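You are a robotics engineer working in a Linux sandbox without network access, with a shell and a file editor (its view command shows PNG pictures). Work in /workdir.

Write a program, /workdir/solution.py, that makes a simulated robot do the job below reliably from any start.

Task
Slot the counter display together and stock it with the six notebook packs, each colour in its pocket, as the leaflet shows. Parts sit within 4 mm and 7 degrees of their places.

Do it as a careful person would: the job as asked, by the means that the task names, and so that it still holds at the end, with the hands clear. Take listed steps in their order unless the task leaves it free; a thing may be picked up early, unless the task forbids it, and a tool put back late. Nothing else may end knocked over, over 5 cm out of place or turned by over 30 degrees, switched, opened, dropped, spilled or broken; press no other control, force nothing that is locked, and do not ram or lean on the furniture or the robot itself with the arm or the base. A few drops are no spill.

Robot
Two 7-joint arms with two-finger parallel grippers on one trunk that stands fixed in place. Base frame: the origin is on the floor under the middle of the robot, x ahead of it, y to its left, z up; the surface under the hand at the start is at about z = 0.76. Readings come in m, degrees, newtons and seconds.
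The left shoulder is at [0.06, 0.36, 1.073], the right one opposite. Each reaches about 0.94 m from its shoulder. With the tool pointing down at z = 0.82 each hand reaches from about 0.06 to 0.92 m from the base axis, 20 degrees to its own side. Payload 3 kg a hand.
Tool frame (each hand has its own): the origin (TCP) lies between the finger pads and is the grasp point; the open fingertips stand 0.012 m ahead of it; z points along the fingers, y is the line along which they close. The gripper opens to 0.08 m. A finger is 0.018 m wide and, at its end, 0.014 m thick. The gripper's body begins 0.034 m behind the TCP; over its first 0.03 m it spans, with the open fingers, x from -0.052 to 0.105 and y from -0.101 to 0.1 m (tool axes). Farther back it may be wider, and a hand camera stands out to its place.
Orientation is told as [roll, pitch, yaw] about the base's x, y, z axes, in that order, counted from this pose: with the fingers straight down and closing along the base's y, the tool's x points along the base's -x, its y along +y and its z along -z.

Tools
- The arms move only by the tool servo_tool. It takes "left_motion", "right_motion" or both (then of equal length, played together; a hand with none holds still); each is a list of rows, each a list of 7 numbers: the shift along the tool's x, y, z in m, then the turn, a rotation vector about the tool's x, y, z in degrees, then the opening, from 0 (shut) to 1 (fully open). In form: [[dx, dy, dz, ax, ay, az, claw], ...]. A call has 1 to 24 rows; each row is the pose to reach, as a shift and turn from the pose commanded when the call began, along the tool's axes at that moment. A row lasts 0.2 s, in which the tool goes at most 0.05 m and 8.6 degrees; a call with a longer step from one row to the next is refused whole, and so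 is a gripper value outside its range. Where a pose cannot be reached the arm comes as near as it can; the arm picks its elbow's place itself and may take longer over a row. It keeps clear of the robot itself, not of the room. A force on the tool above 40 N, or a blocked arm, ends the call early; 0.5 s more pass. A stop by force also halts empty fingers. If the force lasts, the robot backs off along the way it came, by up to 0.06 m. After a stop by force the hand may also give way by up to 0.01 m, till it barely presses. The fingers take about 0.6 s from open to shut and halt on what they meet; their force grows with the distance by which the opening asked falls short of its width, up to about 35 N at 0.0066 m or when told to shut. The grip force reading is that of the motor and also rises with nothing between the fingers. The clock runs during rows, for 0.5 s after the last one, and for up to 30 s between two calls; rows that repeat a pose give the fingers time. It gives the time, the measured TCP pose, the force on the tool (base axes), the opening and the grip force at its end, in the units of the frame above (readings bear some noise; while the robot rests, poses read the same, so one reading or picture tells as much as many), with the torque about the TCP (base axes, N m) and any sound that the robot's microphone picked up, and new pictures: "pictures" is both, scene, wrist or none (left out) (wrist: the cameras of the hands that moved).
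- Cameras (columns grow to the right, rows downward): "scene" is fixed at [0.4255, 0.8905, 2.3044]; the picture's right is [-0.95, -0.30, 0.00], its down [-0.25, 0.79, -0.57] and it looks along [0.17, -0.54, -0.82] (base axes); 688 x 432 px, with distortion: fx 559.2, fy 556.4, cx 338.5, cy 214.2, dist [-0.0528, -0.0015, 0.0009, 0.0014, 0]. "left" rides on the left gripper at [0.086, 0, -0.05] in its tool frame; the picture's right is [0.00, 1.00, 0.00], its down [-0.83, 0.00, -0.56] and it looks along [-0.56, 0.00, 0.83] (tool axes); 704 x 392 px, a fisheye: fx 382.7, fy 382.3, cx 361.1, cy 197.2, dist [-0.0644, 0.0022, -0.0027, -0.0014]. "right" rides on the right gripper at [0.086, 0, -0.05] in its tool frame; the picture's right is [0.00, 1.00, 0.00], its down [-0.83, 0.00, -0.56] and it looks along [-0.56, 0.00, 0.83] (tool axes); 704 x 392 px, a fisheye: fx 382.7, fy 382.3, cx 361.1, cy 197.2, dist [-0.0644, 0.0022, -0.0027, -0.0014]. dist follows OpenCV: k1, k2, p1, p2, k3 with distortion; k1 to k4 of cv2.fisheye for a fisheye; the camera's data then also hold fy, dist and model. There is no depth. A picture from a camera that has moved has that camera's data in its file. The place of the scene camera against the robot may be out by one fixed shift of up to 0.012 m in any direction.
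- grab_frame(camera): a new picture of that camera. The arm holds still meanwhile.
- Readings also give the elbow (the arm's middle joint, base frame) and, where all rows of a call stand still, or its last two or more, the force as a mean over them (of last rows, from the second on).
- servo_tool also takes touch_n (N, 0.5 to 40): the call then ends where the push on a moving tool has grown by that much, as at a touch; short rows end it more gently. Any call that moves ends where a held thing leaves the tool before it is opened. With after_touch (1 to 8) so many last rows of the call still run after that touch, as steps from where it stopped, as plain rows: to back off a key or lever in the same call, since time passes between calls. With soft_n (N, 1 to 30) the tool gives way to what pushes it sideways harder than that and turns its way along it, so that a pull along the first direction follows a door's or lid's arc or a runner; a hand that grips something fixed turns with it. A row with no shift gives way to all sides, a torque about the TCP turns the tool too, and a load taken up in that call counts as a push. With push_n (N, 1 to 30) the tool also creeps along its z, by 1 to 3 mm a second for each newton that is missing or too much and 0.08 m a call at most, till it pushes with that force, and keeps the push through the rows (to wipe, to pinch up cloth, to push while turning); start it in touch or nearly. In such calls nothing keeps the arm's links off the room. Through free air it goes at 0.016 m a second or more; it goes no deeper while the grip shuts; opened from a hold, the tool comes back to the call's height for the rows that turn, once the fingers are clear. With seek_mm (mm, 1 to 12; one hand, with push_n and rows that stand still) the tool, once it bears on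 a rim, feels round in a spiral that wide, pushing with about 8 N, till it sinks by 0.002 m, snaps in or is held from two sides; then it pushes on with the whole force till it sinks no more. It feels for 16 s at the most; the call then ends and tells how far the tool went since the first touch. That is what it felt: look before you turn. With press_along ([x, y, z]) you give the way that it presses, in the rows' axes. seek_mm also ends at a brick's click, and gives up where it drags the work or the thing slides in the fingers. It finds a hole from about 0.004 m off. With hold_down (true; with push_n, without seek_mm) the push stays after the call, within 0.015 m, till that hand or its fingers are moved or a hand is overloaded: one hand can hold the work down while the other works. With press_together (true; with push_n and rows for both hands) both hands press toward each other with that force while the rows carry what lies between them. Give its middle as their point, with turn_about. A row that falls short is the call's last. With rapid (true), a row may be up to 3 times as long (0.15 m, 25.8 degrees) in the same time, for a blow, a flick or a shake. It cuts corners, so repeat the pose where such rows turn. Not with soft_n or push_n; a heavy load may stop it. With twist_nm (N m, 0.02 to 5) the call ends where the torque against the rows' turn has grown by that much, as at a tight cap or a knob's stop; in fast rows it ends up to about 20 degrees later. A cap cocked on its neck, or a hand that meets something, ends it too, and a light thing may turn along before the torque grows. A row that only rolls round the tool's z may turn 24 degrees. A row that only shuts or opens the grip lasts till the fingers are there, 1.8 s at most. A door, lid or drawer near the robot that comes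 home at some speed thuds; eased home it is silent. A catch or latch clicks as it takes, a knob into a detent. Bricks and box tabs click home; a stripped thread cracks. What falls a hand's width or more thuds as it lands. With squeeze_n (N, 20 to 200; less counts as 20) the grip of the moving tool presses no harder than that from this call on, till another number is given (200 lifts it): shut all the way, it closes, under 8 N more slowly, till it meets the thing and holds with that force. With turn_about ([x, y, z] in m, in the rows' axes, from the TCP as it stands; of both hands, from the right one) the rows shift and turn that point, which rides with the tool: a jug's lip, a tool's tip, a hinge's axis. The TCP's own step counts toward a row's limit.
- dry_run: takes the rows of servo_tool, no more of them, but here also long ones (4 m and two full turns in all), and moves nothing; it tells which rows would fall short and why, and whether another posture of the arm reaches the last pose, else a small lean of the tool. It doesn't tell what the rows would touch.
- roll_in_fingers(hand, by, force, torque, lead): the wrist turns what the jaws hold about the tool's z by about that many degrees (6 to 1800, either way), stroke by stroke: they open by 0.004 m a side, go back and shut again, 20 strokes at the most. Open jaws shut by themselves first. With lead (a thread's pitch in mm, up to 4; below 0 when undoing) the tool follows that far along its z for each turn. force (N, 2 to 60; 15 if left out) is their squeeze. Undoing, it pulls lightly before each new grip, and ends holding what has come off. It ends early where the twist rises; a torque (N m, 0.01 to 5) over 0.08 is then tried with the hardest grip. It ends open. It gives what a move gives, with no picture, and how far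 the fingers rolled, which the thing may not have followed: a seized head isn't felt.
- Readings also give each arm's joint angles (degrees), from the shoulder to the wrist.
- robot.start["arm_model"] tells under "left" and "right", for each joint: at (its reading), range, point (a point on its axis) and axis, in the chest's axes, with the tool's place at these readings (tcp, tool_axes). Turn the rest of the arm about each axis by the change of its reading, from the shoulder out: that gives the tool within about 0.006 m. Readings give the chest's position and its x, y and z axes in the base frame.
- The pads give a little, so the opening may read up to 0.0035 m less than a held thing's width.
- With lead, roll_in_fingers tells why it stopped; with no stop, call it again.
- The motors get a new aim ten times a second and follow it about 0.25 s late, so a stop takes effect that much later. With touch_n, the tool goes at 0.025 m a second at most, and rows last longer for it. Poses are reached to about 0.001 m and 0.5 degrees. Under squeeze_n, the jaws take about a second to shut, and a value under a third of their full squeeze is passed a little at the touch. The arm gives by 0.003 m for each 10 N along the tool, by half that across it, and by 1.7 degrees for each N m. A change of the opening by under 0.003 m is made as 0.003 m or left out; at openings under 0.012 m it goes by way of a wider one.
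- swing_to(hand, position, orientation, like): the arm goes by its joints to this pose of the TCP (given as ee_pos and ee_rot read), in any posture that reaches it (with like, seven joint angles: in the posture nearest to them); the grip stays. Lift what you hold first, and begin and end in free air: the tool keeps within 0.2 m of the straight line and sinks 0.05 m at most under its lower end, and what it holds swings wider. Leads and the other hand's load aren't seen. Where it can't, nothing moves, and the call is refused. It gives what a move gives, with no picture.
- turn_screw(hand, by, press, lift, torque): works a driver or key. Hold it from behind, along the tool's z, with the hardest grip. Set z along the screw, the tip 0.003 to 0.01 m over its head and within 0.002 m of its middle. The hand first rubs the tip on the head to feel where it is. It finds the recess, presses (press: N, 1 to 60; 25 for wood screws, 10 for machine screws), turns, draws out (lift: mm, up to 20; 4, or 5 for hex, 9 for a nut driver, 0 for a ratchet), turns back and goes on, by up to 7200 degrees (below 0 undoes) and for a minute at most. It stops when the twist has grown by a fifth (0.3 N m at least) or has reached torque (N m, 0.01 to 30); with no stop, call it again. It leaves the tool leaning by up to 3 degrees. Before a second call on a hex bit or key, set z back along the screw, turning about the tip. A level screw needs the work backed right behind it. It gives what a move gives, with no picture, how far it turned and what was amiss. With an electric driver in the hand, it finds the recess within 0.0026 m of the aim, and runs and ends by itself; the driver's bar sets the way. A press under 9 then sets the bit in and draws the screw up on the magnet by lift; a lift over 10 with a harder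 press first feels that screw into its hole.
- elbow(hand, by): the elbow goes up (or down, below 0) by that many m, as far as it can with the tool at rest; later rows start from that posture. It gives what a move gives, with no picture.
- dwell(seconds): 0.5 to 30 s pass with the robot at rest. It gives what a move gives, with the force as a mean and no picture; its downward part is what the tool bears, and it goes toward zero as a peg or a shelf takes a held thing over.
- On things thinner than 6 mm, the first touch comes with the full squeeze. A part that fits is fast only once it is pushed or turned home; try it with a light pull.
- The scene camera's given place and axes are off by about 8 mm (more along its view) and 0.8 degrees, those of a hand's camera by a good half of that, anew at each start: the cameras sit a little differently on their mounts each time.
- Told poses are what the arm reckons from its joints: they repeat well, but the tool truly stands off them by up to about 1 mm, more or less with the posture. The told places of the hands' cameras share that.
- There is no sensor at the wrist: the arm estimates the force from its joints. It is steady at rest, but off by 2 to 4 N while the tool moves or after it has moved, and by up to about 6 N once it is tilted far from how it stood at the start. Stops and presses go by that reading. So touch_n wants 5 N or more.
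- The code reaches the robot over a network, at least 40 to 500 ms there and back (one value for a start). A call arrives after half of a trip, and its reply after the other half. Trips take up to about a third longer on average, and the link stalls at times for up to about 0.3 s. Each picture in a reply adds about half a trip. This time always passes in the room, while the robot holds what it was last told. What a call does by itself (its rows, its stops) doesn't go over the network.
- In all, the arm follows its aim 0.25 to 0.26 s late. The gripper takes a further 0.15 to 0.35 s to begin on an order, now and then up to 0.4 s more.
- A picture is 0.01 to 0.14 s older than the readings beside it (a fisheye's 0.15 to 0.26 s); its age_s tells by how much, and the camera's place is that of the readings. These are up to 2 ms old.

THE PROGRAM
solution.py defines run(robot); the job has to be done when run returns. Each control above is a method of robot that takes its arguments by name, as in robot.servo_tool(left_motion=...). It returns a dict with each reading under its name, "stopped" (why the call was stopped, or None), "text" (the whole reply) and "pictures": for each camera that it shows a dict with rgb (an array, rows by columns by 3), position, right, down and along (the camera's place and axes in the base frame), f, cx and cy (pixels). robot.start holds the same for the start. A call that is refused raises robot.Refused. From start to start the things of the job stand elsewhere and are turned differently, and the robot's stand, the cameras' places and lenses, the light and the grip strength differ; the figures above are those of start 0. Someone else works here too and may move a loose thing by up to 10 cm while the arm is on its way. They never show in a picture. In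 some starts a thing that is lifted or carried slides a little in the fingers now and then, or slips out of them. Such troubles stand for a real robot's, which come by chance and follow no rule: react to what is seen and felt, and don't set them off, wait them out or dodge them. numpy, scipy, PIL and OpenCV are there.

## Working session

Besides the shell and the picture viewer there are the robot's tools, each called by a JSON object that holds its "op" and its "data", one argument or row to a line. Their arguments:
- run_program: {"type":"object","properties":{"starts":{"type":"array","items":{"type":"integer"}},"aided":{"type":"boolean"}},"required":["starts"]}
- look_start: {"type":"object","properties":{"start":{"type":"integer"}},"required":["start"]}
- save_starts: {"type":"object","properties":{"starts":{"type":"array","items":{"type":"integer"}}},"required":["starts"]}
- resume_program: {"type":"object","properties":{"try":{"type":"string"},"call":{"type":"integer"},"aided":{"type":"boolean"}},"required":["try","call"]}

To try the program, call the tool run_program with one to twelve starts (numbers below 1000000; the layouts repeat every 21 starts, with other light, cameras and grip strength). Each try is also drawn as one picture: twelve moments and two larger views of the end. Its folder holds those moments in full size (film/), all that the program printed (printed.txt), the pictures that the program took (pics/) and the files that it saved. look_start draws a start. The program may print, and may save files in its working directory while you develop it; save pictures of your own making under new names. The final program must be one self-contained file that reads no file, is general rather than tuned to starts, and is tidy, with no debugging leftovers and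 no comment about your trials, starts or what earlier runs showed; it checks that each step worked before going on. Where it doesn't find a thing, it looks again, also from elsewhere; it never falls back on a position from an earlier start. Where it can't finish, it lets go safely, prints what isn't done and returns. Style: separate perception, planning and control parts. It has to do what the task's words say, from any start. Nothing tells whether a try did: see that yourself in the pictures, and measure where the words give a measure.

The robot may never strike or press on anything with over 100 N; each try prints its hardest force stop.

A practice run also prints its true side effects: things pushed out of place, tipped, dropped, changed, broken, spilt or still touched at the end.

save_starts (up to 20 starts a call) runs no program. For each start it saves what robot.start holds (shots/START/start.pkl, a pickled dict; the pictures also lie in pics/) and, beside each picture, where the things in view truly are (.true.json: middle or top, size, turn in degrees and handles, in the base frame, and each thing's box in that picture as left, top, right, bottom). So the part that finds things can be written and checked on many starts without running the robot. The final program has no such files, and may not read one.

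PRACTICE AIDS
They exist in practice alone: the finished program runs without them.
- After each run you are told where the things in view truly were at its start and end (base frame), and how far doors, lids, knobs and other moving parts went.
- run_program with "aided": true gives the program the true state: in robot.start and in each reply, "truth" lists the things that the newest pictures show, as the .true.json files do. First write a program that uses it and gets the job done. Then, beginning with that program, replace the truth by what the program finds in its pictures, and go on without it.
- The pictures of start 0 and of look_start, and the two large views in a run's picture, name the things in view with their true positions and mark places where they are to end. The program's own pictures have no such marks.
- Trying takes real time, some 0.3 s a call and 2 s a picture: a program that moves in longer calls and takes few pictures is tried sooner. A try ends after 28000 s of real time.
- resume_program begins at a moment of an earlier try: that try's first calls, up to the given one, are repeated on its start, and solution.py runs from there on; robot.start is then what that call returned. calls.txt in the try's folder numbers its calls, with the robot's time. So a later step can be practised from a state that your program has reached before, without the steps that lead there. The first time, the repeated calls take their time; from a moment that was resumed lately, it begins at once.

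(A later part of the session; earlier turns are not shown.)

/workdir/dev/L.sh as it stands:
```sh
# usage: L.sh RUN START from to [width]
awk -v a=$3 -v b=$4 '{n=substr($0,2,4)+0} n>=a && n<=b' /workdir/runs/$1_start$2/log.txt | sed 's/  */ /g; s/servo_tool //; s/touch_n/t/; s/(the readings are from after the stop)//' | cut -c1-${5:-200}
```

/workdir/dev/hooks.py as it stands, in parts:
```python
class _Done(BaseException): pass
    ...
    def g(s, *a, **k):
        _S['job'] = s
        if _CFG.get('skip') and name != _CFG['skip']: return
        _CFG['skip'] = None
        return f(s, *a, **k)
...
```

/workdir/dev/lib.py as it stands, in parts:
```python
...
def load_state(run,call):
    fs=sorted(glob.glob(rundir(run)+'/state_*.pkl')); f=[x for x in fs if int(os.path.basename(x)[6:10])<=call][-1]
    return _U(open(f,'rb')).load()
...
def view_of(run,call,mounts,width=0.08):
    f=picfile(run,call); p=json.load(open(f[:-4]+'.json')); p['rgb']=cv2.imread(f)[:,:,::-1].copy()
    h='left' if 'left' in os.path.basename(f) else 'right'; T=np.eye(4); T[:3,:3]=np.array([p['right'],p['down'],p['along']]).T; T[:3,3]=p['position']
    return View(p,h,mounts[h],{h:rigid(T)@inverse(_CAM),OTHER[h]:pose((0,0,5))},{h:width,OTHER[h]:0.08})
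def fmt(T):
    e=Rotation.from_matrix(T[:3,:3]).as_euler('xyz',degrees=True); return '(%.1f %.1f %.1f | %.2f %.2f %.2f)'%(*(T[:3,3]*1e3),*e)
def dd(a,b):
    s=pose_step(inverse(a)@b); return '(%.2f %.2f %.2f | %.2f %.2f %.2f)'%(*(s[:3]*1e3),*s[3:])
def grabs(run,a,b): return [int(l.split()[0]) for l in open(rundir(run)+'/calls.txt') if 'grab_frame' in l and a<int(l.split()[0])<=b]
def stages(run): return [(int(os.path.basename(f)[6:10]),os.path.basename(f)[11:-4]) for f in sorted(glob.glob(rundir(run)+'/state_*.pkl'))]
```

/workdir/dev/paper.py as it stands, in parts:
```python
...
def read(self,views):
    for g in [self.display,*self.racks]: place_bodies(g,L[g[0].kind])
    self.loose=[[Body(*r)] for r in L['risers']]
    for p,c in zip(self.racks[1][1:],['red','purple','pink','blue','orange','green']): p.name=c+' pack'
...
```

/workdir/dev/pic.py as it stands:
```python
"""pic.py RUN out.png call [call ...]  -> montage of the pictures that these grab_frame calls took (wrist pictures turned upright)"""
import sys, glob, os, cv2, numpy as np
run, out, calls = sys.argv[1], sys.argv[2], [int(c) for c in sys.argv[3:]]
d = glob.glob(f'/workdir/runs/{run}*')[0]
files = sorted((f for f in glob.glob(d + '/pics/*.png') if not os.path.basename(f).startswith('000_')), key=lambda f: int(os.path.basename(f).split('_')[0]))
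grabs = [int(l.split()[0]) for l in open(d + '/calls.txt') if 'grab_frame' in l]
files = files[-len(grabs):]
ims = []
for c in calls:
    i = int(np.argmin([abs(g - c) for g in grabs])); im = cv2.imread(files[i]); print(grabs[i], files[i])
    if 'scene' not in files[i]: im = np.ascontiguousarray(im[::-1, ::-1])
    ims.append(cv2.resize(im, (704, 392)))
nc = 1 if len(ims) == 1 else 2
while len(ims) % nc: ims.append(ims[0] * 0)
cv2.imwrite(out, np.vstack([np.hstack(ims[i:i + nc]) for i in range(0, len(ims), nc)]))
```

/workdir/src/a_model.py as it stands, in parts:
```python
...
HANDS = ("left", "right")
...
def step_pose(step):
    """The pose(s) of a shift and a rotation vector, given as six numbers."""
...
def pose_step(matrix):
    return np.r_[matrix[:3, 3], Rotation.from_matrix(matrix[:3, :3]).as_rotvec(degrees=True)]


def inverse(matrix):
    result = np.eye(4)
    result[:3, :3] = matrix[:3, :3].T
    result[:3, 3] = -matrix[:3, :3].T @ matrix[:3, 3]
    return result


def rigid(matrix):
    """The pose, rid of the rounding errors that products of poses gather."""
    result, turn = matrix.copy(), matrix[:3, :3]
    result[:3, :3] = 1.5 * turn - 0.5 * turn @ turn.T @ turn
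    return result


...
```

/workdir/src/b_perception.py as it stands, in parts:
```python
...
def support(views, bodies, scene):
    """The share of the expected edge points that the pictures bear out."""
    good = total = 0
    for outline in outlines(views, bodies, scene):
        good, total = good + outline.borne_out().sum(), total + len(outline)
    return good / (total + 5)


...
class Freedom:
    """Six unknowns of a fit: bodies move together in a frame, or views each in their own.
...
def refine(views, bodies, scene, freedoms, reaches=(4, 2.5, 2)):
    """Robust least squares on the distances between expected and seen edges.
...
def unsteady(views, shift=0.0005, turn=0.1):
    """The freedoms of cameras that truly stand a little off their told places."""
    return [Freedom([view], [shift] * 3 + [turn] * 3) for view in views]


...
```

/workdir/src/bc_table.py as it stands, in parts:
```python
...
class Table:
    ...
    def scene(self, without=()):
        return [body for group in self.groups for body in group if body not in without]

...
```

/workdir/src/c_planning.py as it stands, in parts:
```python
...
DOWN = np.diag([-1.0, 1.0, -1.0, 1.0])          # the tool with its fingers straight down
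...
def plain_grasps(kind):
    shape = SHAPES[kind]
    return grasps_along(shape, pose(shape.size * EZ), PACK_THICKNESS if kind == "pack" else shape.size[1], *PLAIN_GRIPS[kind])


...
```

```bash
cd /workdir && cp -r src src_027 && cat > dev/c1.py <<'EOF'
exec(open('/workdir/dev/lib.py').read())
def cal(tb, views, groups, reaches, start=None, sp=[0.003,0.003,0.008]+[0.4]*3):
    mounts={h:Freedom([v for v in views if v.hand==h],sp) for h in HANDS}
    for v in views: v.pose=v.told@(start[v.hand] if start else np.eye(4))
    if start:
        for h in HANDS: mounts[h].moved=pose_step(start[h])
    refine(views,[b for g in groups for b in g],tb.scene(),[*mounts.values(),*map(on_table,groups),*unsteady(views)],reaches)
    return {h:step_pose(mounts[h].moved) for h in HANDS}
I={h:np.eye(4) for h in HANDS}
for run in sys.argv[1:]:
    st=stages(run); 
    c0=[c for c,n in st if n=='calibrate'][0]; c1=[c for c,n in st if n.startswith('fit')][0]
    job=load_state(run,c1); tb=job.table
    views=[view_of(run,c,I) for c in grabs(run,c0,c1)][:8]
    best=cal(tb,views,[tb.display],(20,14,10,6,4,2.5,2))
    print(run,'best',*[dd(np.eye(4),best[h]) for h in HANDS],'sup %.2f'%support(views,tb.display,tb.scene()))
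    c0=[c for c,n in st if n=='bring_plinth'][0]
    for reaches in ((6,4,2.5,2),(12,9,6,4,2.5,2),(20,14,10,6,4,2.5,2)):
        job=load_state(run,c0); tb=job.table
        views=[view_of(run,c,I) for c in grabs(run,0,c0)]
        t=time.time()
        m=cal(tb,views,tb.groups,reaches)
        print('   ',len(views),reaches[0],*[dd(best[h],m[h]) for h in HANDS],'sup %.2f'%support(views,tb.scene(),tb.scene()),'%.1fs'%(time.time()-t))
    tb=load_state(run,c0).table
    print('    used',*[dd(best[h],tb.mounts[h]) for h in HANDS])
EOF
cd dev; (python c1.py 027_start15 027_start16 027_start18 027_start19 > /tmp/a 2>&1 & python c1.py 027_start20 027_start22 027_start28 027_start33 >/tmp/b 2>&1; wait); cat /tmp/a /tmp/b
```

```text
027_start15 best (-4.52 -0.33 -3.13 | 0.11 0.73 0.43) (1.91 -2.72 -12.03 | -0.20 0.00 0.20) sup 0.99
    5 6 (3.29 5.92 -0.04 | 0.53 -0.11 0.07) (-1.04 -0.20 4.51 | -0.18 0.10 -0.01) sup 0.68 5.8s
    5 12 (2.89 -0.88 -2.70 | 0.24 0.07 -0.17) (0.80 0.54 -1.50 | 0.35 -0.02 -0.15) sup 0.81 6.8s
    5 20 (3.40 -0.60 -1.95 | 0.30 -0.02 -0.19) (0.74 0.50 -1.53 | 0.35 -0.03 -0.15) sup 0.81 6.5s
    used (3.33 -1.30 -2.51 | 0.31 0.02 -0.19) (0.76 -0.15 -1.91 | 0.34 -0.01 -0.16)
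027_start16 best (3.17 -2.25 10.18 | 0.09 -0.23 -0.04) (-0.50 -1.90 10.72 | 0.07 0.24 -0.12) sup 0.99
    5 6 (-0.16 0.88 -2.95 | -0.14 -0.05 0.31) (-1.21 1.34 -1.70 | 0.13 0.10 0.30) sup 0.83 4.6s
    5 12 (-0.52 -0.54 -1.09 | -0.05 -0.19 0.04) (-1.77 1.74 -1.21 | 0.15 0.12 0.16) sup 0.83 6.8s
    5 20 (-0.53 -0.52 -1.06 | -0.06 -0.19 0.04) (-1.75 1.78 -1.18 | 0.15 0.12 0.17) sup 0.83 6.9s
    used (-0.96 1.56 -3.46 | -0.11 0.01 0.32) (-1.46 1.70 -1.20 | 0.13 0.11 0.26)
027_start18 best (-0.85 1.94 -8.43 | -0.12 0.13 -0.11) (-0.42 -2.58 0.59 | -0.24 -0.06 0.16) sup 0.96
    5 6 (2.43 1.28 -4.20 | 0.54 -0.06 0.09) (-1.71 -0.12 -4.30 | 0.30 0.07 -0.07) sup 0.78 3.5s
    5 12 (2.21 -0.97 -3.94 | 0.26 -0.04 -0.00) (-1.51 0.40 -3.87 | 0.28 0.04 -0.05) sup 0.81 7.9s
    5 20 (2.23 -0.92 -3.91 | 0.26 -0.04 -0.00) (-1.53 0.43 -3.86 | 0.28 0.04 -0.06) sup 0.81 7.4s
    used (2.11 -1.15 -4.10 | 0.27 -0.04 -0.01) (-1.65 0.25 -3.98 | 0.29 0.04 -0.06)
027_start19 best (2.18 -0.47 9.76 | 0.09 0.32 -0.14) (1.00 -0.05 -4.88 | -0.18 0.06 0.26) sup 0.99
    5 6 (-0.72 0.02 -4.04 | 0.04 0.08 0.09) (-0.80 1.03 -1.81 | 0.37 0.03 -0.04) sup 0.82 3.7s
    5 12 (-0.16 -1.05 -1.91 | 0.13 -0.10 -0.10) (-0.88 1.09 -1.66 | 0.36 0.04 -0.08) sup 0.83 7.1s
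    5 20 (-0.16 -1.07 -1.94 | 0.13 -0.10 -0.10) (-0.93 1.09 -1.67 | 0.36 0.04 -0.08) sup 0.83 6.9s
    used (0.47 -0.70 -1.73 | 0.13 -0.10 -0.08) (-0.46 1.17 -1.58 | 0.37 0.04 -0.06)
027_start20 best (-0.28 0.32 0.77 | 0.14 0.15 -0.28) (3.46 2.47 -5.41 | 0.08 0.08 0.23) sup 0.99
    5 6 (1.24 1.43 -3.13 | 0.39 0.12 -0.14) (-0.64 0.64 -1.89 | 0.04 0.01 -0.26) sup 0.81 5.7s
    5 12 (1.71 0.35 -1.03 | 0.27 -0.04 -0.21) (-0.53 1.37 -1.68 | 0.08 -0.04 -0.28) sup 0.81 7.1s
    5 20 (1.71 0.19 -1.13 | 0.27 -0.03 -0.22) (-0.60 1.31 -1.78 | 0.08 -0.03 -0.29) sup 0.81 6.3s
    used (2.29 0.73 -0.84 | 0.29 -0.03 -0.23) (0.03 1.70 -1.49 | 0.08 -0.03 -0.29)
027_start22 best (1.39 3.84 -2.36 | 0.08 0.31 -0.29) (4.23 6.30 2.37 | -0.30 0.10 0.13) sup 0.99
    5 6 (-1.82 -1.87 -7.16 | 0.04 -0.05 0.11) (-7.06 -5.80 -3.15 | 0.14 0.01 -0.00) sup 0.55 4.9s
    5 12 (-0.13 1.44 -0.81 | -0.09 -0.18 0.07) (-0.61 1.66 -0.60 | 0.33 -0.18 0.01) sup 0.82 6.7s
    5 20 (-0.11 1.34 -0.93 | -0.09 -0.17 0.07) (-0.53 1.63 -0.63 | 0.33 -0.18 0.01) sup 0.82 6.8s
    used (0.71 2.89 0.00 | -0.08 -0.19 0.10) (0.28 2.67 0.14 | 0.34 -0.20 0.04)
027_start28 best (-2.55 -2.58 1.06 | -0.39 -0.16 0.13) (3.37 -0.75 -0.24 | -0.11 0.33 0.10) sup 0.99
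    5 6 (2.61 -1.18 -3.71 | 0.24 -0.13 0.26) (-0.20 -1.40 -4.79 | 0.39 -0.20 0.18) sup 0.76 3.5s
    5 12 (0.51 -2.74 -2.52 | 0.16 -0.09 0.01) (-1.07 -0.12 -3.55 | 0.40 -0.16 -0.08) sup 0.82 8.1s
    5 20 (0.46 -2.83 -2.61 | 0.16 -0.09 0.01) (-1.14 -0.19 -3.62 | 0.40 -0.15 -0.08) sup 0.82 7.9s
    used (0.07 -3.98 -3.21 | 0.13 -0.07 -0.02) (-1.50 -0.90 -3.97 | 0.40 -0.12 -0.11)
027_start33 best (0.35 2.45 -6.72 | -0.42 0.03 -0.05) (-0.94 -4.78 3.29 | -0.01 0.13 -0.05) sup 0.98
    5 6 (8.76 -1.48 -5.03 | 0.26 -0.05 -0.09) (5.75 2.83 -4.67 | 0.41 -0.19 -0.43) sup 0.69 3.8s
    5 12 (2.82 -0.76 -2.73 | 0.20 -0.10 -0.18) (-0.46 0.05 -2.61 | 0.26 -0.08 -0.30) sup 0.83 6.3s
    5 20 (2.81 -0.78 -2.74 | 0.20 -0.10 -0.18) (-0.46 0.05 -2.60 | 0.26 -0.08 -0.30) sup 0.83 7.0s
    used (-0.41 -5.32 -0.62 | 0.70 0.53 -0.27) (2.26 -1.47 -3.01 | 0.17 -0.21 -0.05)
```

```bash
cd /workdir && for s in 15 16 18 19 20 22 28 33; do echo "## $s"; awk '/===== fit post/{p=1} /===== fit header/{p=0} p' runs/027_start$s/log.txt | grep -E "=====|close_on|inserted|Trouble|lower .* left" | sed 's/  */ /g' | cut -c1-140 | awk '{ if ($0 ~ /lower/) printf "%s ", $NF; else print "\n"$0}' | grep -v '^$'; done
```

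```text
## 15
[ 671 1190.5] ===== fit post
[ 680 1205.8] close_on post right (-7.0 0.0 225.5 | 0.00 18.00 -180.00) tool (891.0 -377.3 991.5 | -0.09 18.00 157.80) True w 0.0134
6.0 
[ 695 1232.0] inserted, height 2.5 drop 0.0
[ 700 1236.8] ===== fit post
[ 708 1249.9] close_on post right (-7.0 0.0 225.5 | 0.00 30.00 -180.00) tool (921.2 -303.9 991.5 | -0.03 30.00 159.33) True w 0.0134
24.1 21.9 22.2 19.3 5.0 
[ 756 1319.5] inserted, height 1.5 drop 0.0
## 16
[ 655 1151.6] ===== fit post
[ 663 1164.9] close_on post right (-7.0 0.0 225.5 | 0.00 -18.00 0.00) tool (887.2 -385.1 991.5 | -0.14 -18.00 23.04) True w 0.0135
23.7 22.4 21.4 19.7 21.5 19.8 21.5 
[ 752 1286.4] Trouble: the post does not go in
[ 754 1288.8] ===== fit post
21.4 20.1 21.1 19.6 21.8 20.2 21.2 
[ 827 1390.0] Trouble: the post does not go in
[ 829 1392.5] ===== fit post
2.9 
[ 846 1411.9] inserted, height -0.6 drop 0.0
[ 851 1416.8] ===== fit post
[ 861 1432.7] close_on post right (-7.0 0.0 225.5 | 0.00 -30.00 0.00) tool (921.7 -457.6 991.5 | -0.09 -30.00 20.40) True w 0.0138
23.8 22.3 21.8 20.1 21.6 20.1 21.4 
[ 931 1532.3] Trouble: the post does not go in
[ 933 1534.7] ===== fit post
21.1 20.0 21.0 19.6 3.7 
[ 996 1612.9] inserted, height 0.2 drop 0.0
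## 18
[ 751 1337.3] ===== fit post
[ 759 1353.7] close_on post right (-7.0 0.0 225.5 | 0.00 -36.00 0.00) tool (940.6 -228.7 991.5 | 0.01 -36.00 32.21) True w 0.0136
[ 773 1379.0] close_on post right (-7.0 0.0 225.5 | 0.00 24.00 -180.00) tool (907.2 -229.6 991.5 | 0.21 24.00 -159.37) True w 0.0136
23.5 21.7 3.6 
[ 802 1432.3] inserted, height 0.1 drop 0.0
[ 807 1437.2] ===== fit post
[ 818 1460.6] close_on post right (0.0 0.0 225.5 | 0.00 -36.00 0.00) tool (946.6 -299.2 991.5 | -0.13 -36.00 20.82) True w 0.0136
5.2 
[ 833 1486.4] inserted, height 1.7 drop 0.0
## 19
[ 686 1244.2] ===== fit post
[ 695 1263.7] close_on post right (7.0 0.0 225.5 | 0.00 24.00 0.00) tool (913.4 -418.9 991.5 | -0.01 24.00 169.17) True w 0.0137
24.0 22.3 3.2 
[ 732 1322.7] inserted, height -0.3 drop 0.0
[ 737 1328.0] ===== fit post
[ 744 1340.8] close_on post right (7.0 0.0 225.5 | 0.00 30.00 0.00) tool (928.1 -340.1 991.5 | 0.11 30.00 169.52) True w 0.0134
23.3 
[ 759 1367.1] inserted, height 2.1 drop 0.0
## 20
[ 997 1655.5] ===== fit post
[1009 1674.7] close_on post right (0.0 0.0 225.5 | 0.00 36.00 0.00) tool (946.1 -350.5 991.3 | -2.65 35.97 158.12) False w 0.0251
[1020 1692.2] close_on post right (7.0 0.0 225.5 | 0.00 -36.00 -180.00) tool (950.1 -344.2 991.4 | 0.59 -36.00 -20.53) True w 0.0135
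[1031 1710.0] close_on post right (7.0 0.0 225.5 | 0.00 -24.00 -180.00) tool (921.3 -349.6 991.4 | 0.10 -24.00 -3.38) True w 0.0135
23.7 22.0 21.6 20.0 3.4 
[1090 1793.1] inserted, height -0.1 drop 0.0
[1095 1798.0] ===== fit post
[1105 1815.4] close_on post right (7.0 0.0 225.5 | 0.00 24.00 0.00) tool (918.6 -270.2 991.5 | -0.00 24.00 176.35) True w 0.0135
23.8 22.2 3.4 
[1135 1859.1] inserted, height -0.1 drop 0.0
## 22
[ 755 1262.8] ===== fit post
[ 762 1276.1] close_on post right (-7.0 0.0 225.5 | 0.00 36.00 -180.00) tool (954.4 -407.4 991.5 | -0.04 36.00 170.72) True w 0.0136
24.2 22.5 3.5 
[ 792 1324.9] inserted, height -0.0 drop 0.0
[ 797 1330.0] ===== fit post
[ 807 1349.4] close_on post right (-7.0 0.0 225.5 | 0.00 42.00 -180.00) tool (967.8 -326.9 991.5 | -0.01 42.00 170.37) True w 0.0134
23.6 22.4 3.2 
[ 845 1405.0] inserted, height -0.3 drop 0.0
## 28
[ 696 1163.6] ===== fit post
[ 708 1186.9] close_on post right (-7.0 0.0 225.5 | 0.00 18.00 -180.00) tool (898.7 -479.5 991.5 | -0.08 18.00 159.94) True w 0.0137
23.4 5.2 
[ 732 1226.3] inserted, height 1.7 drop 0.0
[ 737 1231.2] ===== fit post
[ 748 1253.6] close_on post right (-7.0 0.0 225.5 | 0.00 30.00 -180.00) tool (926.7 -404.8 991.5 | -0.04 30.00 159.93) True w 0.0137
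5.8 
[ 759 1270.3] inserted, height 2.3 drop 0.0
## 33
[ 968 1920.4] ===== fit post
[ 968 1920.4] Trouble: there is no room for the low riser
[ 970 1954.0] ===== fit post
[ 980 1970.2] close_on post right (-7.0 0.0 225.5 | 0.00 -36.00 0.00) tool (946.2 -219.9 991.5 | 0.05 -36.00 24.28) True w 0.0136
22.9 21.3 21.3 19.6 21.6 20.3 21.5 
[1082 2121.4] Trouble: the post does not go in
[1084 2124.9] ===== fit post
3.5 
[1103 2149.6] inserted, height -0.0 drop 0.0
[1108 2154.9] ===== fit post
[1108 2154.9] Trouble: the post cannot be gripped where it is
[1112 2161.5] ===== fit post
[1112 2161.5] Trouble: the post cannot be gripped where it is
[1115 2165.5] ===== fit post
[1115 2165.5] Trouble: the post cannot be gripped where it is
[1115 2165.5] ===== fit post
[1115 2165.5] Trouble: the post cannot be gripped where it is
```

```bash
cd /workdir && bash dev/L.sh 027 16 690 790 190
```

```text
[ 690 1207.7] . {'t': 8} r [ 0.6058 -0.0238 1.0202] F[-0.2, 0.8, -1.0] w0.0135
[ 692 1207.7] confirm plinth True (-1.27 0.17 0.20 | -0.01 0.12 -0.05) sup 0.71
[ 692 1207.7] held True moved (-0.26 -0.75 0.01 | -0.23 -0.11 0.10) disp (0.26 -0.19 0.13 | -0.03 -0.11 -0.03) rel (-52.5 73.1 32.4 | -0.32 -0.07 90.25) sup 0.40 0.87
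[ 698 1212.8] confirm plinth True (1.11 -0.26 -0.14 | 0.03 0.11 0.05) sup 0.69
[ 698 1212.8] held True moved (-0.70 -1.24 -0.01 | -0.30 0.30 0.21) disp (0.32 -0.34 0.08 | -0.10 -0.09 0.03) rel (-55.0 73.9 33.4 | -0.65 0.16 90.37) sup 0.35 0.84
[ 703 1220.3] . {'t': 8} STOP row 8 (right hand): touch r [ 0.6061 -0.0247 1.0136] F[0.6, 0.6, -0.9] w0.0135
[ 703 1220.3] lower 28.5 left 21.4
[ 704 1225.3] . {'push_n': 7, 'press_along': [0.31564903694710245, -0.003312195392918712, 0.9488702307671193]} r [ 0.606 -0.025 1.0135] F[0.2, 1.0, 6.8] w0.0135
[ 708 1228.1] confirm plinth True (-1.21 0.57 -0.07 | 0.10 0.09 -0.06) sup 0.68
[ 708 1228.1] held True moved (-0.28 -0.57 -0.02 | -0.06 0.25 0.21) disp (0.34 0.11 -0.07 | -0.01 -0.13 0.04) rel (-53.2 74.7 69.9 | -0.11 -0.10 90.49) sup 0.68 0.84
[ 710 1233.8] . {'t': 8.0} STOP row 12 (right hand): touch r [ 0.6059 -0.0445 1.0134] F[0.1, -0.4, 0.0] w0.0135
[ 710 1233.8] lower 64.4 left 19.7
[ 713 1236.7] . {'t': 8} r [ 0.6065 -0.0223 1.0198] F[-0.4, 1.5, -1.4] w0.0135
[ 715 1236.7] held True moved (-0.02 1.07 0.00 | 0.24 -0.06 0.28) disp (0.44 -0.09 0.09 | -0.02 -0.14 -0.05) rel (-57.6 74.4 32.3 | 0.62 0.02 90.29) sup 0.40 0.89
[ 721 1241.8] confirm plinth True (0.95 -0.43 -0.09 | 0.02 0.14 0.05) sup 0.69
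[ 721 1241.8] held True moved (-0.61 -0.51 -0.01 | -0.17 0.13 0.28) disp (0.30 -0.43 0.10 | -0.12 -0.05 0.06) rel (-56.1 74.7 32.4 | -0.12 -0.04 90.50) sup 0.33 0.88
[ 726 1249.4] . {'t': 8} STOP row 8 (right hand): touch r [ 0.6057 -0.025 1.0135] F[-0.6, 0.9, -1.0] w0.0135
[ 726 1249.4] lower 28.4 left 21.5
[ 727 1254.4] . {'push_n': 7, 'press_along': [0.3189593092980699, -0.004962481115372231, 0.9477554182347245]} r [ 0.606 -0.0248 1.0134] F[-1.7, 0.0, 6.4] w0.0135
[ 731 1257.0] confirm plinth True (-1.29 0.96 -0.09 | 0.12 0.05 -0.06) sup 0.69
[ 731 1257.0] held True moved (-0.93 0.01 -0.04 | 0.01 0.48 0.20) disp (0.21 0.04 -0.16 | -0.02 -0.12 -0.00) rel (-52.5 73.0 71.1 | -0.03 0.53 90.27) sup 0.80 0.86
[ 733 1263.0] . {'t': 8.0} STOP row 13 (right hand): touch r [ 0.6057 -0.0445 1.0131] F[-0.6, 0.3, -1.2] w0.0135
[ 733 1263.0] lower 65.1 left 19.8
[ 736 1266.0] . {'t': 8} r [ 0.6055 -0.0225 1.02 ] F[-0.8, 1.0, -0.9] w0.0135
[ 738 1266.0] held True moved (-0.06 -0.04 0.02 | -0.12 -0.17 0.20) disp (0.22 -0.42 0.03 | -0.13 -0.07 0.03) rel (-56.3 76.1 32.9 | -0.04 -0.55 89.88) sup 0.33 0.88
[ 744 1271.2] confirm plinth True (-1.36 0.71 -0.02 | 0.13 0.07 -0.18) sup 0.70
[ 744 1271.2] held True moved (0.98 0.25 0.06 | 0.10 -0.49 0.03) disp (0.72 0.28 0.08 | 0.07 -0.21 -0.06) rel (-54.1 74.2 32.9 | 0.21 -0.55 90.45) sup 0.33 0.85
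[ 749 1278.7] . {'t': 8} STOP row 8 (right hand): touch r [ 0.6073 -0.0228 1.0133] F[-0.2, 0.3, -1.1] w0.0135
[ 749 1278.7] lower 28.6 left 21.5
[ 750 1283.8] . {'push_n': 7, 'press_along': [0.3189593092980699, -0.0, 0.9477684100095857]} r [ 0.6071 -0.0226 1.0132] F[0.4, 0.0, 8.1] w0.0135
[ 752 1286.4] Trouble: the post does not go in
[ 752 1286.4] RECOVER
[ 754 1288.8] ===== fit post
[ 758 1291.4] confirm plinth True (-1.03 -0.23 -0.08 | -0.07 0.21 0.27) sup 0.69
[ 758 1291.4] held True moved (-2.32 0.22 -0.02 | 0.05 0.57 0.03) disp (0.39 -0.24 0.11 | -0.07 -0.12 0.02) rel (-54.1 72.6 74.0 | -0.00 0.48 89.94) sup 0.47 0.91
[ 760 1295.8] . {'t': 8} r [ 0.6072 -0.0224 1.0214] F[0.7, -0.5, -1.6] w0.0135
[ 762 1295.8] held True moved (1.46 -0.09 0.03 | -0.03 -0.31 0.19) disp (0.25 -0.07 0.05 | -0.02 -0.09 -0.02) rel (-56.4 75.7 34.1 | 0.01 -0.28 90.26) sup 0.47 0.88
[ 768 1300.8] confirm plinth True (-1.06 0.08 -0.05 | 0.02 0.09 -0.09) sup 0.71
[ 768 1300.8] held True moved (-0.35 -0.34 0.00 | -0.06 -0.01 0.00) disp (0.70 0.30 0.09 | 0.08 -0.21 -0.05) rel (-54.6 73.9 34.5 | 0.07 -0.20 90.40) sup 0.35 0.86
[ 773 1308.5] . {'t': 8} STOP row 8 (right hand): touch r [ 0.6077 -0.0229 1.0132] F[0.3, -0.6, -1.8] w0.0135
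[ 773 1308.5] lower 29.4 left 21.4
[ 774 1313.5] . {'push_n': 7, 'press_along': [0.3206129905856762, 0.0016531929662205597, 0.947208835062641]} r [ 0.6079 -0.023 1.0132] F[0.7, -0.6, 8.3] w0.0135
[ 778 1316.2] held True moved (-2.44 -0.24 -0.03 | -0.09 0.90 0.08) disp (0.26 -0.06 -0.03 | -0.03 -0.08 0.00) rel (-55.0 73.1 70.6 | -0.42 0.71 90.06) sup 0.68 0.89
[ 780 1322.3] . {'t': 8.0} STOP row 13 (right hand): touch r [ 0.6062 -0.0454 1.0133] F[0.3, -0.4, -0.8] w0.0135
[ 780 1322.3] lower 64.7 left 20.1
[ 783 1325.3] . {'t': 8} r [ 0.6066 -0.0243 1.0212] F[0.6, 0.9, -1.2] w0.0135
[ 785 1325.3] confirm plinth True (-1.37 0.02 0.03 | 0.03 0.08 -0.10) sup 0.70
[ 785 1325.3] held True moved (0.56 1.01 0.02 | 0.19 -0.22 0.27) disp (0.67 0.26 0.12 | 0.09 -0.23 -0.11) rel (-55.1 75.2 33.8 | 0.35 -0.22 90.30) sup 0.41 0.89
[ 790 1333.1] . {'t': 8} STOP row 9 (right hand): touch r [ 0.6057 -0.0222 1.013 ] F[0.0, -1.7, -0.3] w0.0135
[ 790 1333.1] lower 28.7 left 21.1
```

```bash
cd /workdir && python dev/pic.py 027_start16 v/a.png 697 698 707 708
```

```text
697 /workdir/runs/027_start16/pics/751_left.png
698 /workdir/runs/027_start16/pics/752_right.png
707 /workdir/runs/027_start16/pics/761_left.png
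708 /workdir/runs/027_start16/pics/762_right.png
```

View /workdir/v/a.png

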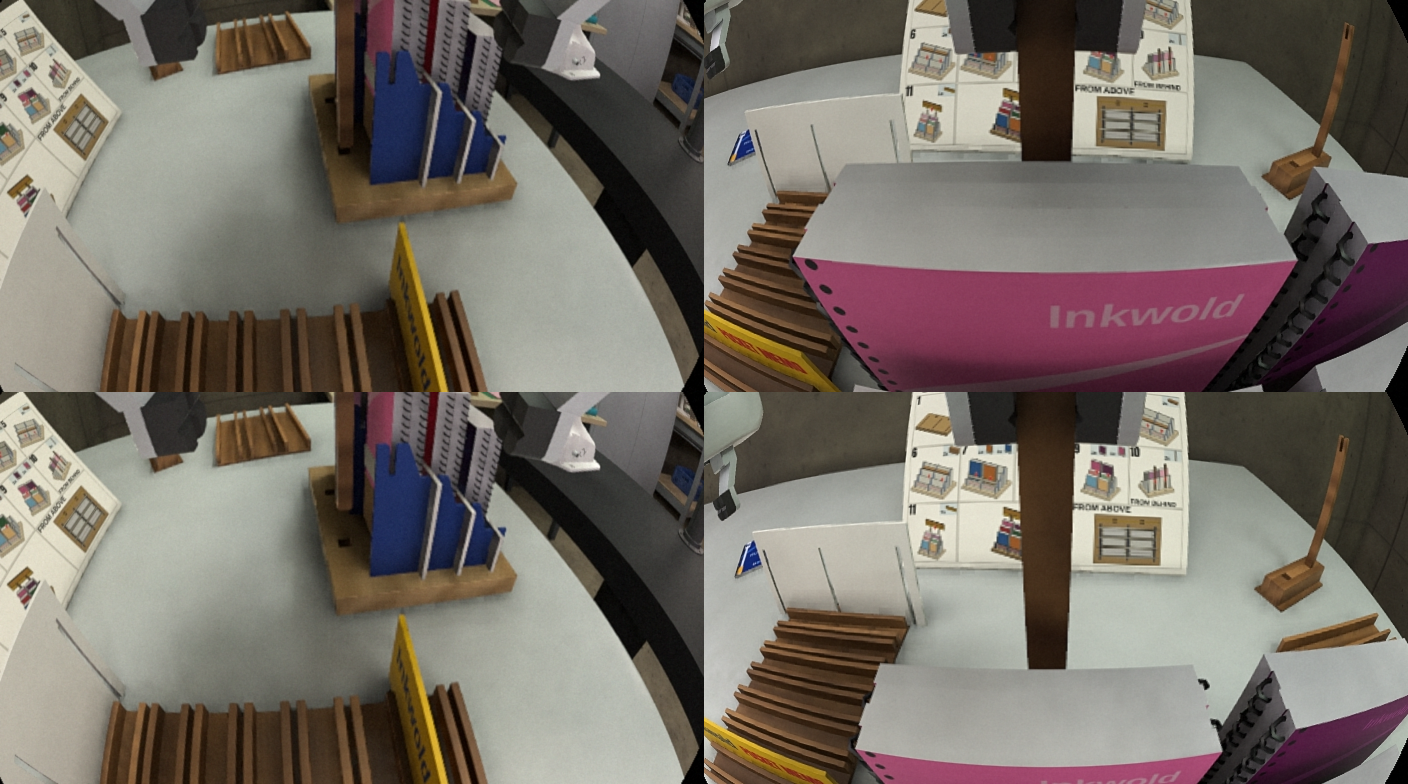

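```bash
cd /workdir && bash dev/L.sh 027 20 160 262 175
```

```text
[ 164 348.8] . {'t': 6} STOP row 11 (left hand): touch l [0.5923 0.0637 0.9081] F[-1.4, -0.5, -4.3] w0.004
[ 164 348.8] lower 15.6 left 8.4
[ 166 355.1] . {'t': 6} STOP row 4 (left hand): touch l [0.5926 0.0635 0.9071] F[0.9, -1.0, -0.4] w0.004
[ 166 355.1] lower 8.5 left 7.4
[ 168 361.6] . {'t': 6} STOP row 5 (left hand): touch l [0.5934 0.0634 0.9062] F[1.2, -0.6, -1.1] w0.004
[ 168 361.6] lower 7.1 left 6.5
[ 171 363.2] held True moved (-0.65 0.04 0.80 | -0.03 0.02 -0.24) disp (-0.01 0.03 0.01 | 0.04 -0.02 -0.01) rel (-110.6 -10.8 74.1 | -0.03 2.50 89.92) sup 0.89 0.78
[ 173 367.2] . {'t': 8} l [0.5916 0.0629 0.9148] F[-1.3, -0.8, -0.8] w0.004
[ 175 367.2] held True moved (-1.11 -0.48 -1.06 | -0.18 0.97 0.18) disp (-0.02 0.04 0.05 | 0.05 0.01 -0.01) rel (-109.4 -12.0 31.8 | -0.22 3.48 90.07) sup 0.86 0.76
[ 181 371.8] held True moved (1.19 0.40 0.97 | 0.10 -0.87 0.04) disp (-0.02 0.05 0.05 | 0.06 0.00 -0.00) rel (-110.4 -9.7 34.3 | 0.20 1.52 90.11) sup 0.91 0.77
[ 186 378.5] . {'t': 6} STOP row 7 (left hand): touch l [0.5918 0.063 0.9119] F[0.1, -2.0, 0.2] w0.004
[ 186 378.5] lower 16.3 left 12.6
[ 188 385.1] . {'t': 6} STOP row 6 (left hand): touch l [0.5919 0.0635 0.9087] F[-1.5, 0.6, -2.5] w0.004
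[ 188 385.1] lower 11.4 left 9.4
[ 190 391.6] . {'t': 6} STOP row 6 (left hand): touch l [0.5919 0.0636 0.9066] F[-0.5, 0.4, -0.7] w0.004
[ 190 391.6] lower 9.0 left 7.3
[ 193 393.2] held True moved (0.24 0.54 -0.35 | 0.25 -0.35 -0.27) disp (0.00 0.02 0.01 | 0.06 -0.03 0.01) rel (-110.2 -10.4 73.3 | 0.15 2.07 89.98) sup 0.77 0.78
[ 195 397.2] . {'t': 8} l [0.5917 0.063 0.9152] F[-0.8, -1.3, -0.4] w0.004
[ 197 397.2] held True moved (0.27 0.19 -0.60 | 0.09 0.24 -0.26) disp (-0.01 0.04 0.03 | 0.06 -0.01 -0.00) rel (-110.4 -9.8 32.0 | 0.21 2.31 89.71) sup 0.86 0.72
[ 202 403.9] . {'t': 6} STOP row 7 (left hand): touch l [0.5911 0.0633 0.912 ] F[0.0, -1.5, -0.1] w0.004
[ 202 403.9] lower 14.9 left 11.9
[ 204 410.4] . {'t': 6} STOP row 6 (left hand): touch l [0.5911 0.0638 0.91 ] F[-1.1, 0.2, -2.9] w0.004
[ 204 410.4] lower 10.6 left 9.9
[ 206 416.7] . {'t': 6} STOP row 4 (left hand): touch l [0.5914 0.0635 0.9089] F[-1.0, 1.1, -3.1] w0.0043
[ 206 416.7] lower 9.8 left 8.8
[ 209 418.3] held True moved (-0.27 -0.16 1.03 | -0.31 -0.23 -0.08) disp (0.01 0.01 -0.01 | 0.05 -0.03 0.00) rel (-109.3 -8.8 74.9 | -0.29 1.97 89.74) sup 0.75 0.75
[ 211 422.4] . {'t': 8} l [0.5912 0.0644 0.9146] F[-1.2, -1.8, 0.0] w0.004
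[ 213 422.4] held True moved (-0.38 0.12 -0.95 | 0.03 0.60 0.11) disp (-0.03 0.05 0.06 | 0.06 0.01 -0.00) rel (-110.0 -10.1 31.8 | -0.20 3.08 90.32) sup 0.79 0.77
[ 218 429.2] . {'t': 6} STOP row 8 (left hand): touch l [0.5901 0.0634 0.9119] F[-1.2, -2.1, -1.5] w0.004
[ 218 429.2] lower 16.4 left 11.5
[ 220 435.8] . {'t': 6} STOP row 5 (left hand): touch l [0.5899 0.0642 0.9097] F[-1.3, -1.6, -1.7] w0.004
[ 220 435.8] lower 10.5 left 9.3
[ 222 442.8] . {'t': 6} STOP row 7 (left hand): touch l [0.5908 0.0642 0.9067] F[0.2, 0.3, -1.3] w0.0043
[ 222 442.8] lower 9.3 left 6.3
[ 223 444.4] Trouble: the panel does not go in
[ 223 444.4] RECOVER
[ 225 446.6] ===== fit panel
[ 229 449.0] held True moved (0.34 -0.94 0.64 | -0.05 -0.63 0.47) disp (0.03 0.00 -0.03 | 0.03 -0.02 0.00) rel (-108.6 -9.3 75.2 | 0.01 1.73 89.84) sup 0.82 0.75
[ 231 453.1] . {'t': 8} l [0.5891 0.0644 0.9154] F[-0.9, -0.6, -1.5] w0.004
[ 233 453.1] held True moved (0.53 -0.21 0.17 | -0.11 0.14 -0.03) disp (-0.00 0.04 0.02 | 0.07 -0.02 0.01) rel (-109.3 -11.0 33.9 | -0.32 3.00 89.79) sup 0.82 0.70
[ 238 460.1] . {'t': 6} STOP row 8 (left hand): touch l [0.5896 0.0637 0.912 ] F[-0.3, -0.8, -1.9] w0.004
[ 238 460.1] lower 17.3 left 12.9
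[ 240 467.0] . {'t': 6} STOP row 7 (left hand): touch l [0.5895 0.0645 0.9062] F[0.2, -0.9, -0.7] w0.004
[ 240 467.0] lower 12.2 left 7.1
[ 242 473.9] . {'t': 6} STOP row 6 (left hand): touch l [0.59 0.0645 0.9013] F[1.3, -1.1, 0.4] w0.004
[ 242 473.9] lower 6.3 left 2.2
[ 244 478.1] . {'t': 8.0} STOP row 10 (left hand): touch l [0.5879 0.0656 0.8972] F[-1.8, 0.3, -2.0] w0.004
[ 244 478.1] lower 15.7 left 8.1
[ 244 478.1] inserted, height 4.6 drop 0.0
[ 249 483.1] confirm plinth True (0.17 -2.65 -0.01 | -0.07 0.02 1.08) sup 0.86
[ 249 483.1] part panel True (2.30 -0.60 -0.01 | 0.06 -0.67 0.54) sup 0.49
[ 249 483.1] ===== fit panel
[ 252 492.8] part panel True (-0.35 0.02 -0.00 | -0.01 -0.00 -0.02) sup 0.92
[ 255 498.7] . {'t': 8} l [0.8235 0.2279 0.8905] F[-0.7, -1.8, 0.3] w0.0152
[ 260 504.0] close_on panel left (56.7 0.0 125.0 | 0.00 0.00 -180.00) tool (823.1 228.6 891.0 | 0.01 0.00 89.43) True w 0.004
[ 260 504.0] lift panel left
```

```bash
cd /workdir && bash dev/L.sh 027 20 135 164 175; python dev/pic.py 027_start20 v/a.png 180 181 232 233 248 249
```

```text
[ 135 302.4] unwind right [-141.7, 62.0, 121.2, 144.6, -49.6, 83.3, 8.0] -> [13.3, -39.0, -42.6, 147.6, -28.0, 65.9, -10.0] 6.6s
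[ 137 306.7] confirm board rack True (1.24 0.74 -0.00 | 0.00 0.00 -0.06) sup 0.81
[ 137 306.7] part panel True (-0.13 0.06 0.00 | 0.03 0.00 0.06) sup 0.83
[ 140 314.0] . {'t': 8} l [0.783 0.2296 0.8914] F[-1.5, -0.5, -1.0] w0.0152
[ 142 316.2] close_on panel left (56.7 0.0 125.0 | 0.00 0.00 -180.00) tool (783.1 229.5 891.0 | -0.03 -0.00 89.69) True w 0.004
[ 142 316.2] lift panel left
[ 149 332.4] held True moved (0.82 0.93 0.20 | 0.35 -0.76 -0.47) disp (-0.01 0.02 0.01 | 0.06 -0.04 0.01) rel (-109.9 -8.7 73.7 | 0.27 1.90 89.81) sup 0.90 0.77
[ 151 336.4] . {'t': 8} l [0.5928 0.0632 0.915 ] F[-2.6, -1.5, -1.6] w0.004
[ 153 336.4] held True moved (0.06 0.76 -1.22 | 0.05 0.32 -0.27) disp (0.01 0.03 0.01 | 0.05 -0.02 0.01) rel (-110.7 -10.4 32.2 | -0.11 2.71 89.54) sup 0.89 0.77
[ 159 341.1] held True moved (0.56 0.13 0.20 | 0.02 -0.12 -0.08) disp (0.01 0.02 -0.01 | 0.05 -0.02 0.00) rel (-110.4 -9.9 33.2 | -0.08 2.58 89.99) sup 0.88 0.81
[ 164 348.8] . {'t': 6} STOP row 11 (left hand): touch l [0.5923 0.0637 0.9081] F[-1.4, -0.5, -4.3] w0.004
[ 164 348.8] lower 15.6 left 8.4
180 /workdir/runs/027_start20/pics/213_right.png
181 /workdir/runs/027_start20/pics/214_left.png
232 /workdir/runs/027_start20/pics/269_right.png
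233 /workdir/runs/027_start20/pics/270_left.png
248 /workdir/runs/027_start20/pics/286_left.png
249 /workdir/runs/027_start20/pics/287_right.png
```

View /workdir/v/a.png

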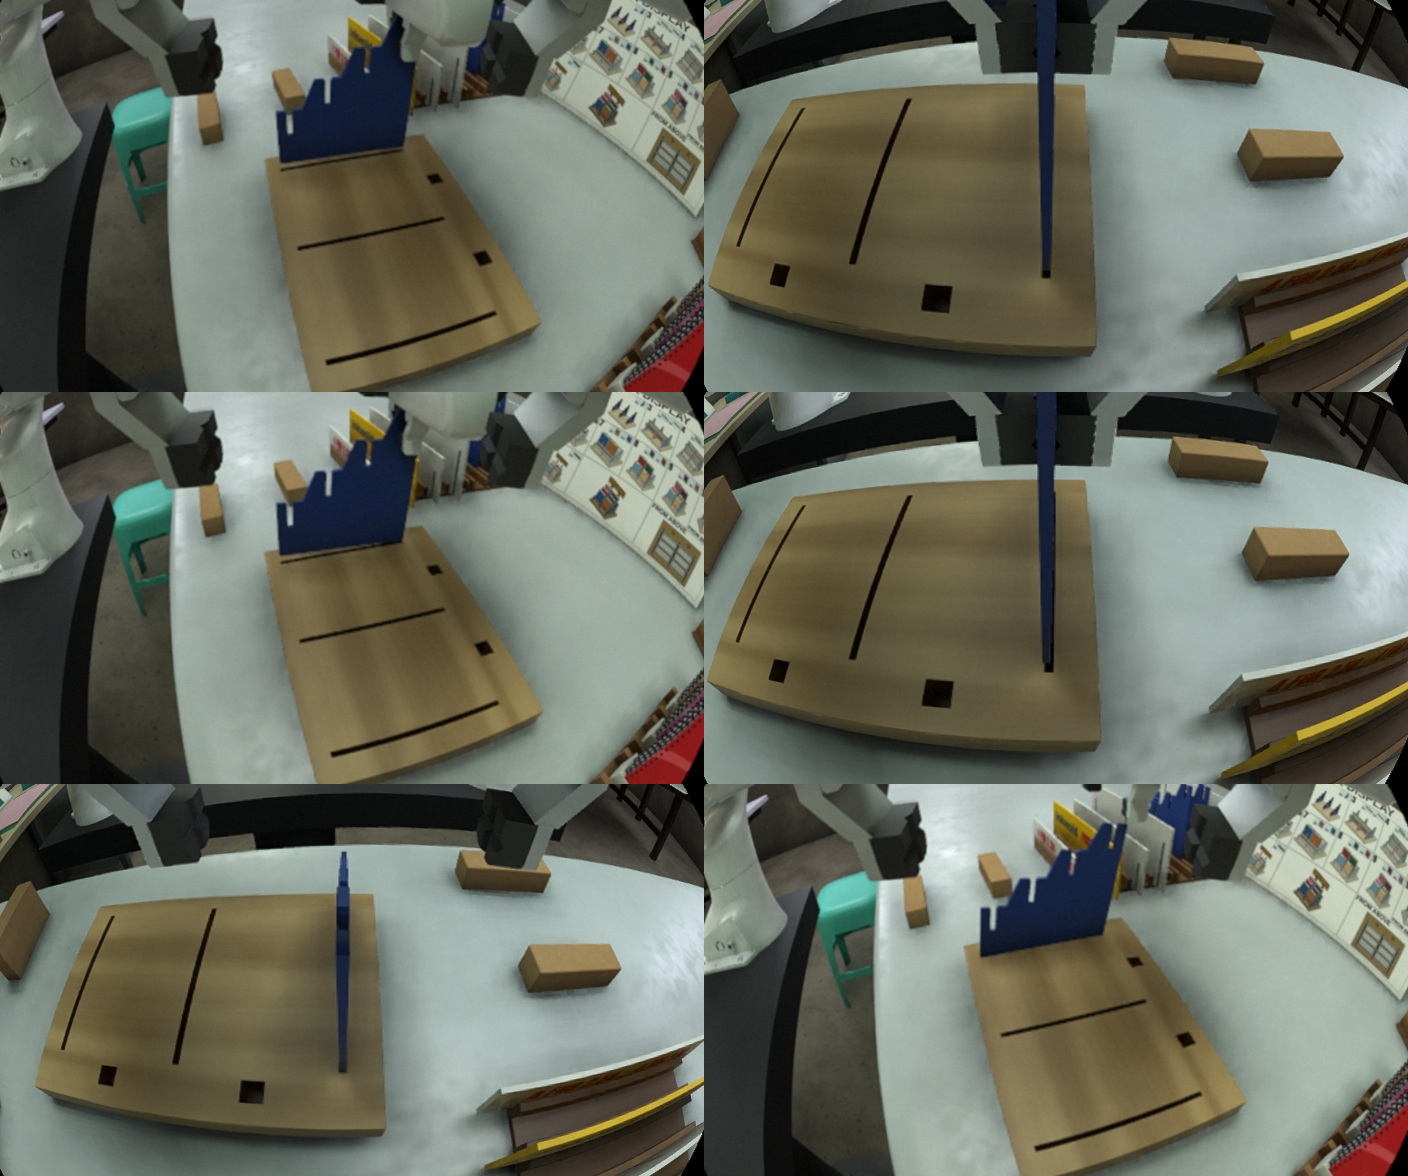

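```bash
cd /workdir/dev && cat > c2.py <<'EOF'
exec(open('/workdir/dev/lib.py').read())
run='027_start20'; job=load_state(run,150); tb=job.table
P=tb.display[0].pose; print(fmt(P), [dd(np.eye(4),tb.mounts[h]) for h in HANDS])
grip=[g for g in plain_grasps('panel') if g.depth==0.04 and g.grip[0,0]>0][0].grip
print(fmt(grip@DOWN))
for c in grabs(run,145,247):
    v=view_of(run,c,tb.mounts)
    if v.hand=='left':
        tool=rigid(v.told@inverse(_CAM)); print(c,'nominal part rel',fmt(inverse(P)@tool@inverse(grip)))
EOF
python c2.py
```

```text
(530.4 -41.4 760.0 | -0.00 0.00 -95.89) ['(-0.54 0.35 0.77 | 0.15 0.23 -0.41)', '(3.20 2.55 -5.44 | 0.09 0.16 0.11)']
(56.7 0.0 125.0 | 0.00 0.00 -180.00)
149 nominal part rel (-109.0 -10.5 74.9 | -0.02 2.82 90.41)
153 nominal part rel (-109.3 -12.0 34.3 | -0.43 3.35 90.41)
159 nominal part rel (-108.8 -11.7 35.1 | -0.43 3.29 90.90)
171 nominal part rel (-108.8 -12.6 75.2 | -0.32 3.24 91.25)
175 nominal part rel (-107.9 -13.1 34.3 | -0.32 3.25 91.24)
181 nominal part rel (-109.1 -11.7 35.8 | -0.02 2.13 91.25)
193 nominal part rel (-108.2 -13.1 74.9 | -0.31 3.06 91.45)
197 nominal part rel (-107.6 -12.4 34.5 | -0.32 3.07 91.46)
209 nominal part rel (-107.5 -12.7 75.6 | -0.56 2.97 91.92)
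213 nominal part rel (-108.2 -14.1 34.5 | -0.45 3.48 92.44)
229 nominal part rel (-107.5 -14.5 76.4 | -0.23 2.79 91.93)
233 nominal part rel (-108.1 -16.7 35.4 | -0.54 3.82 91.90)
```

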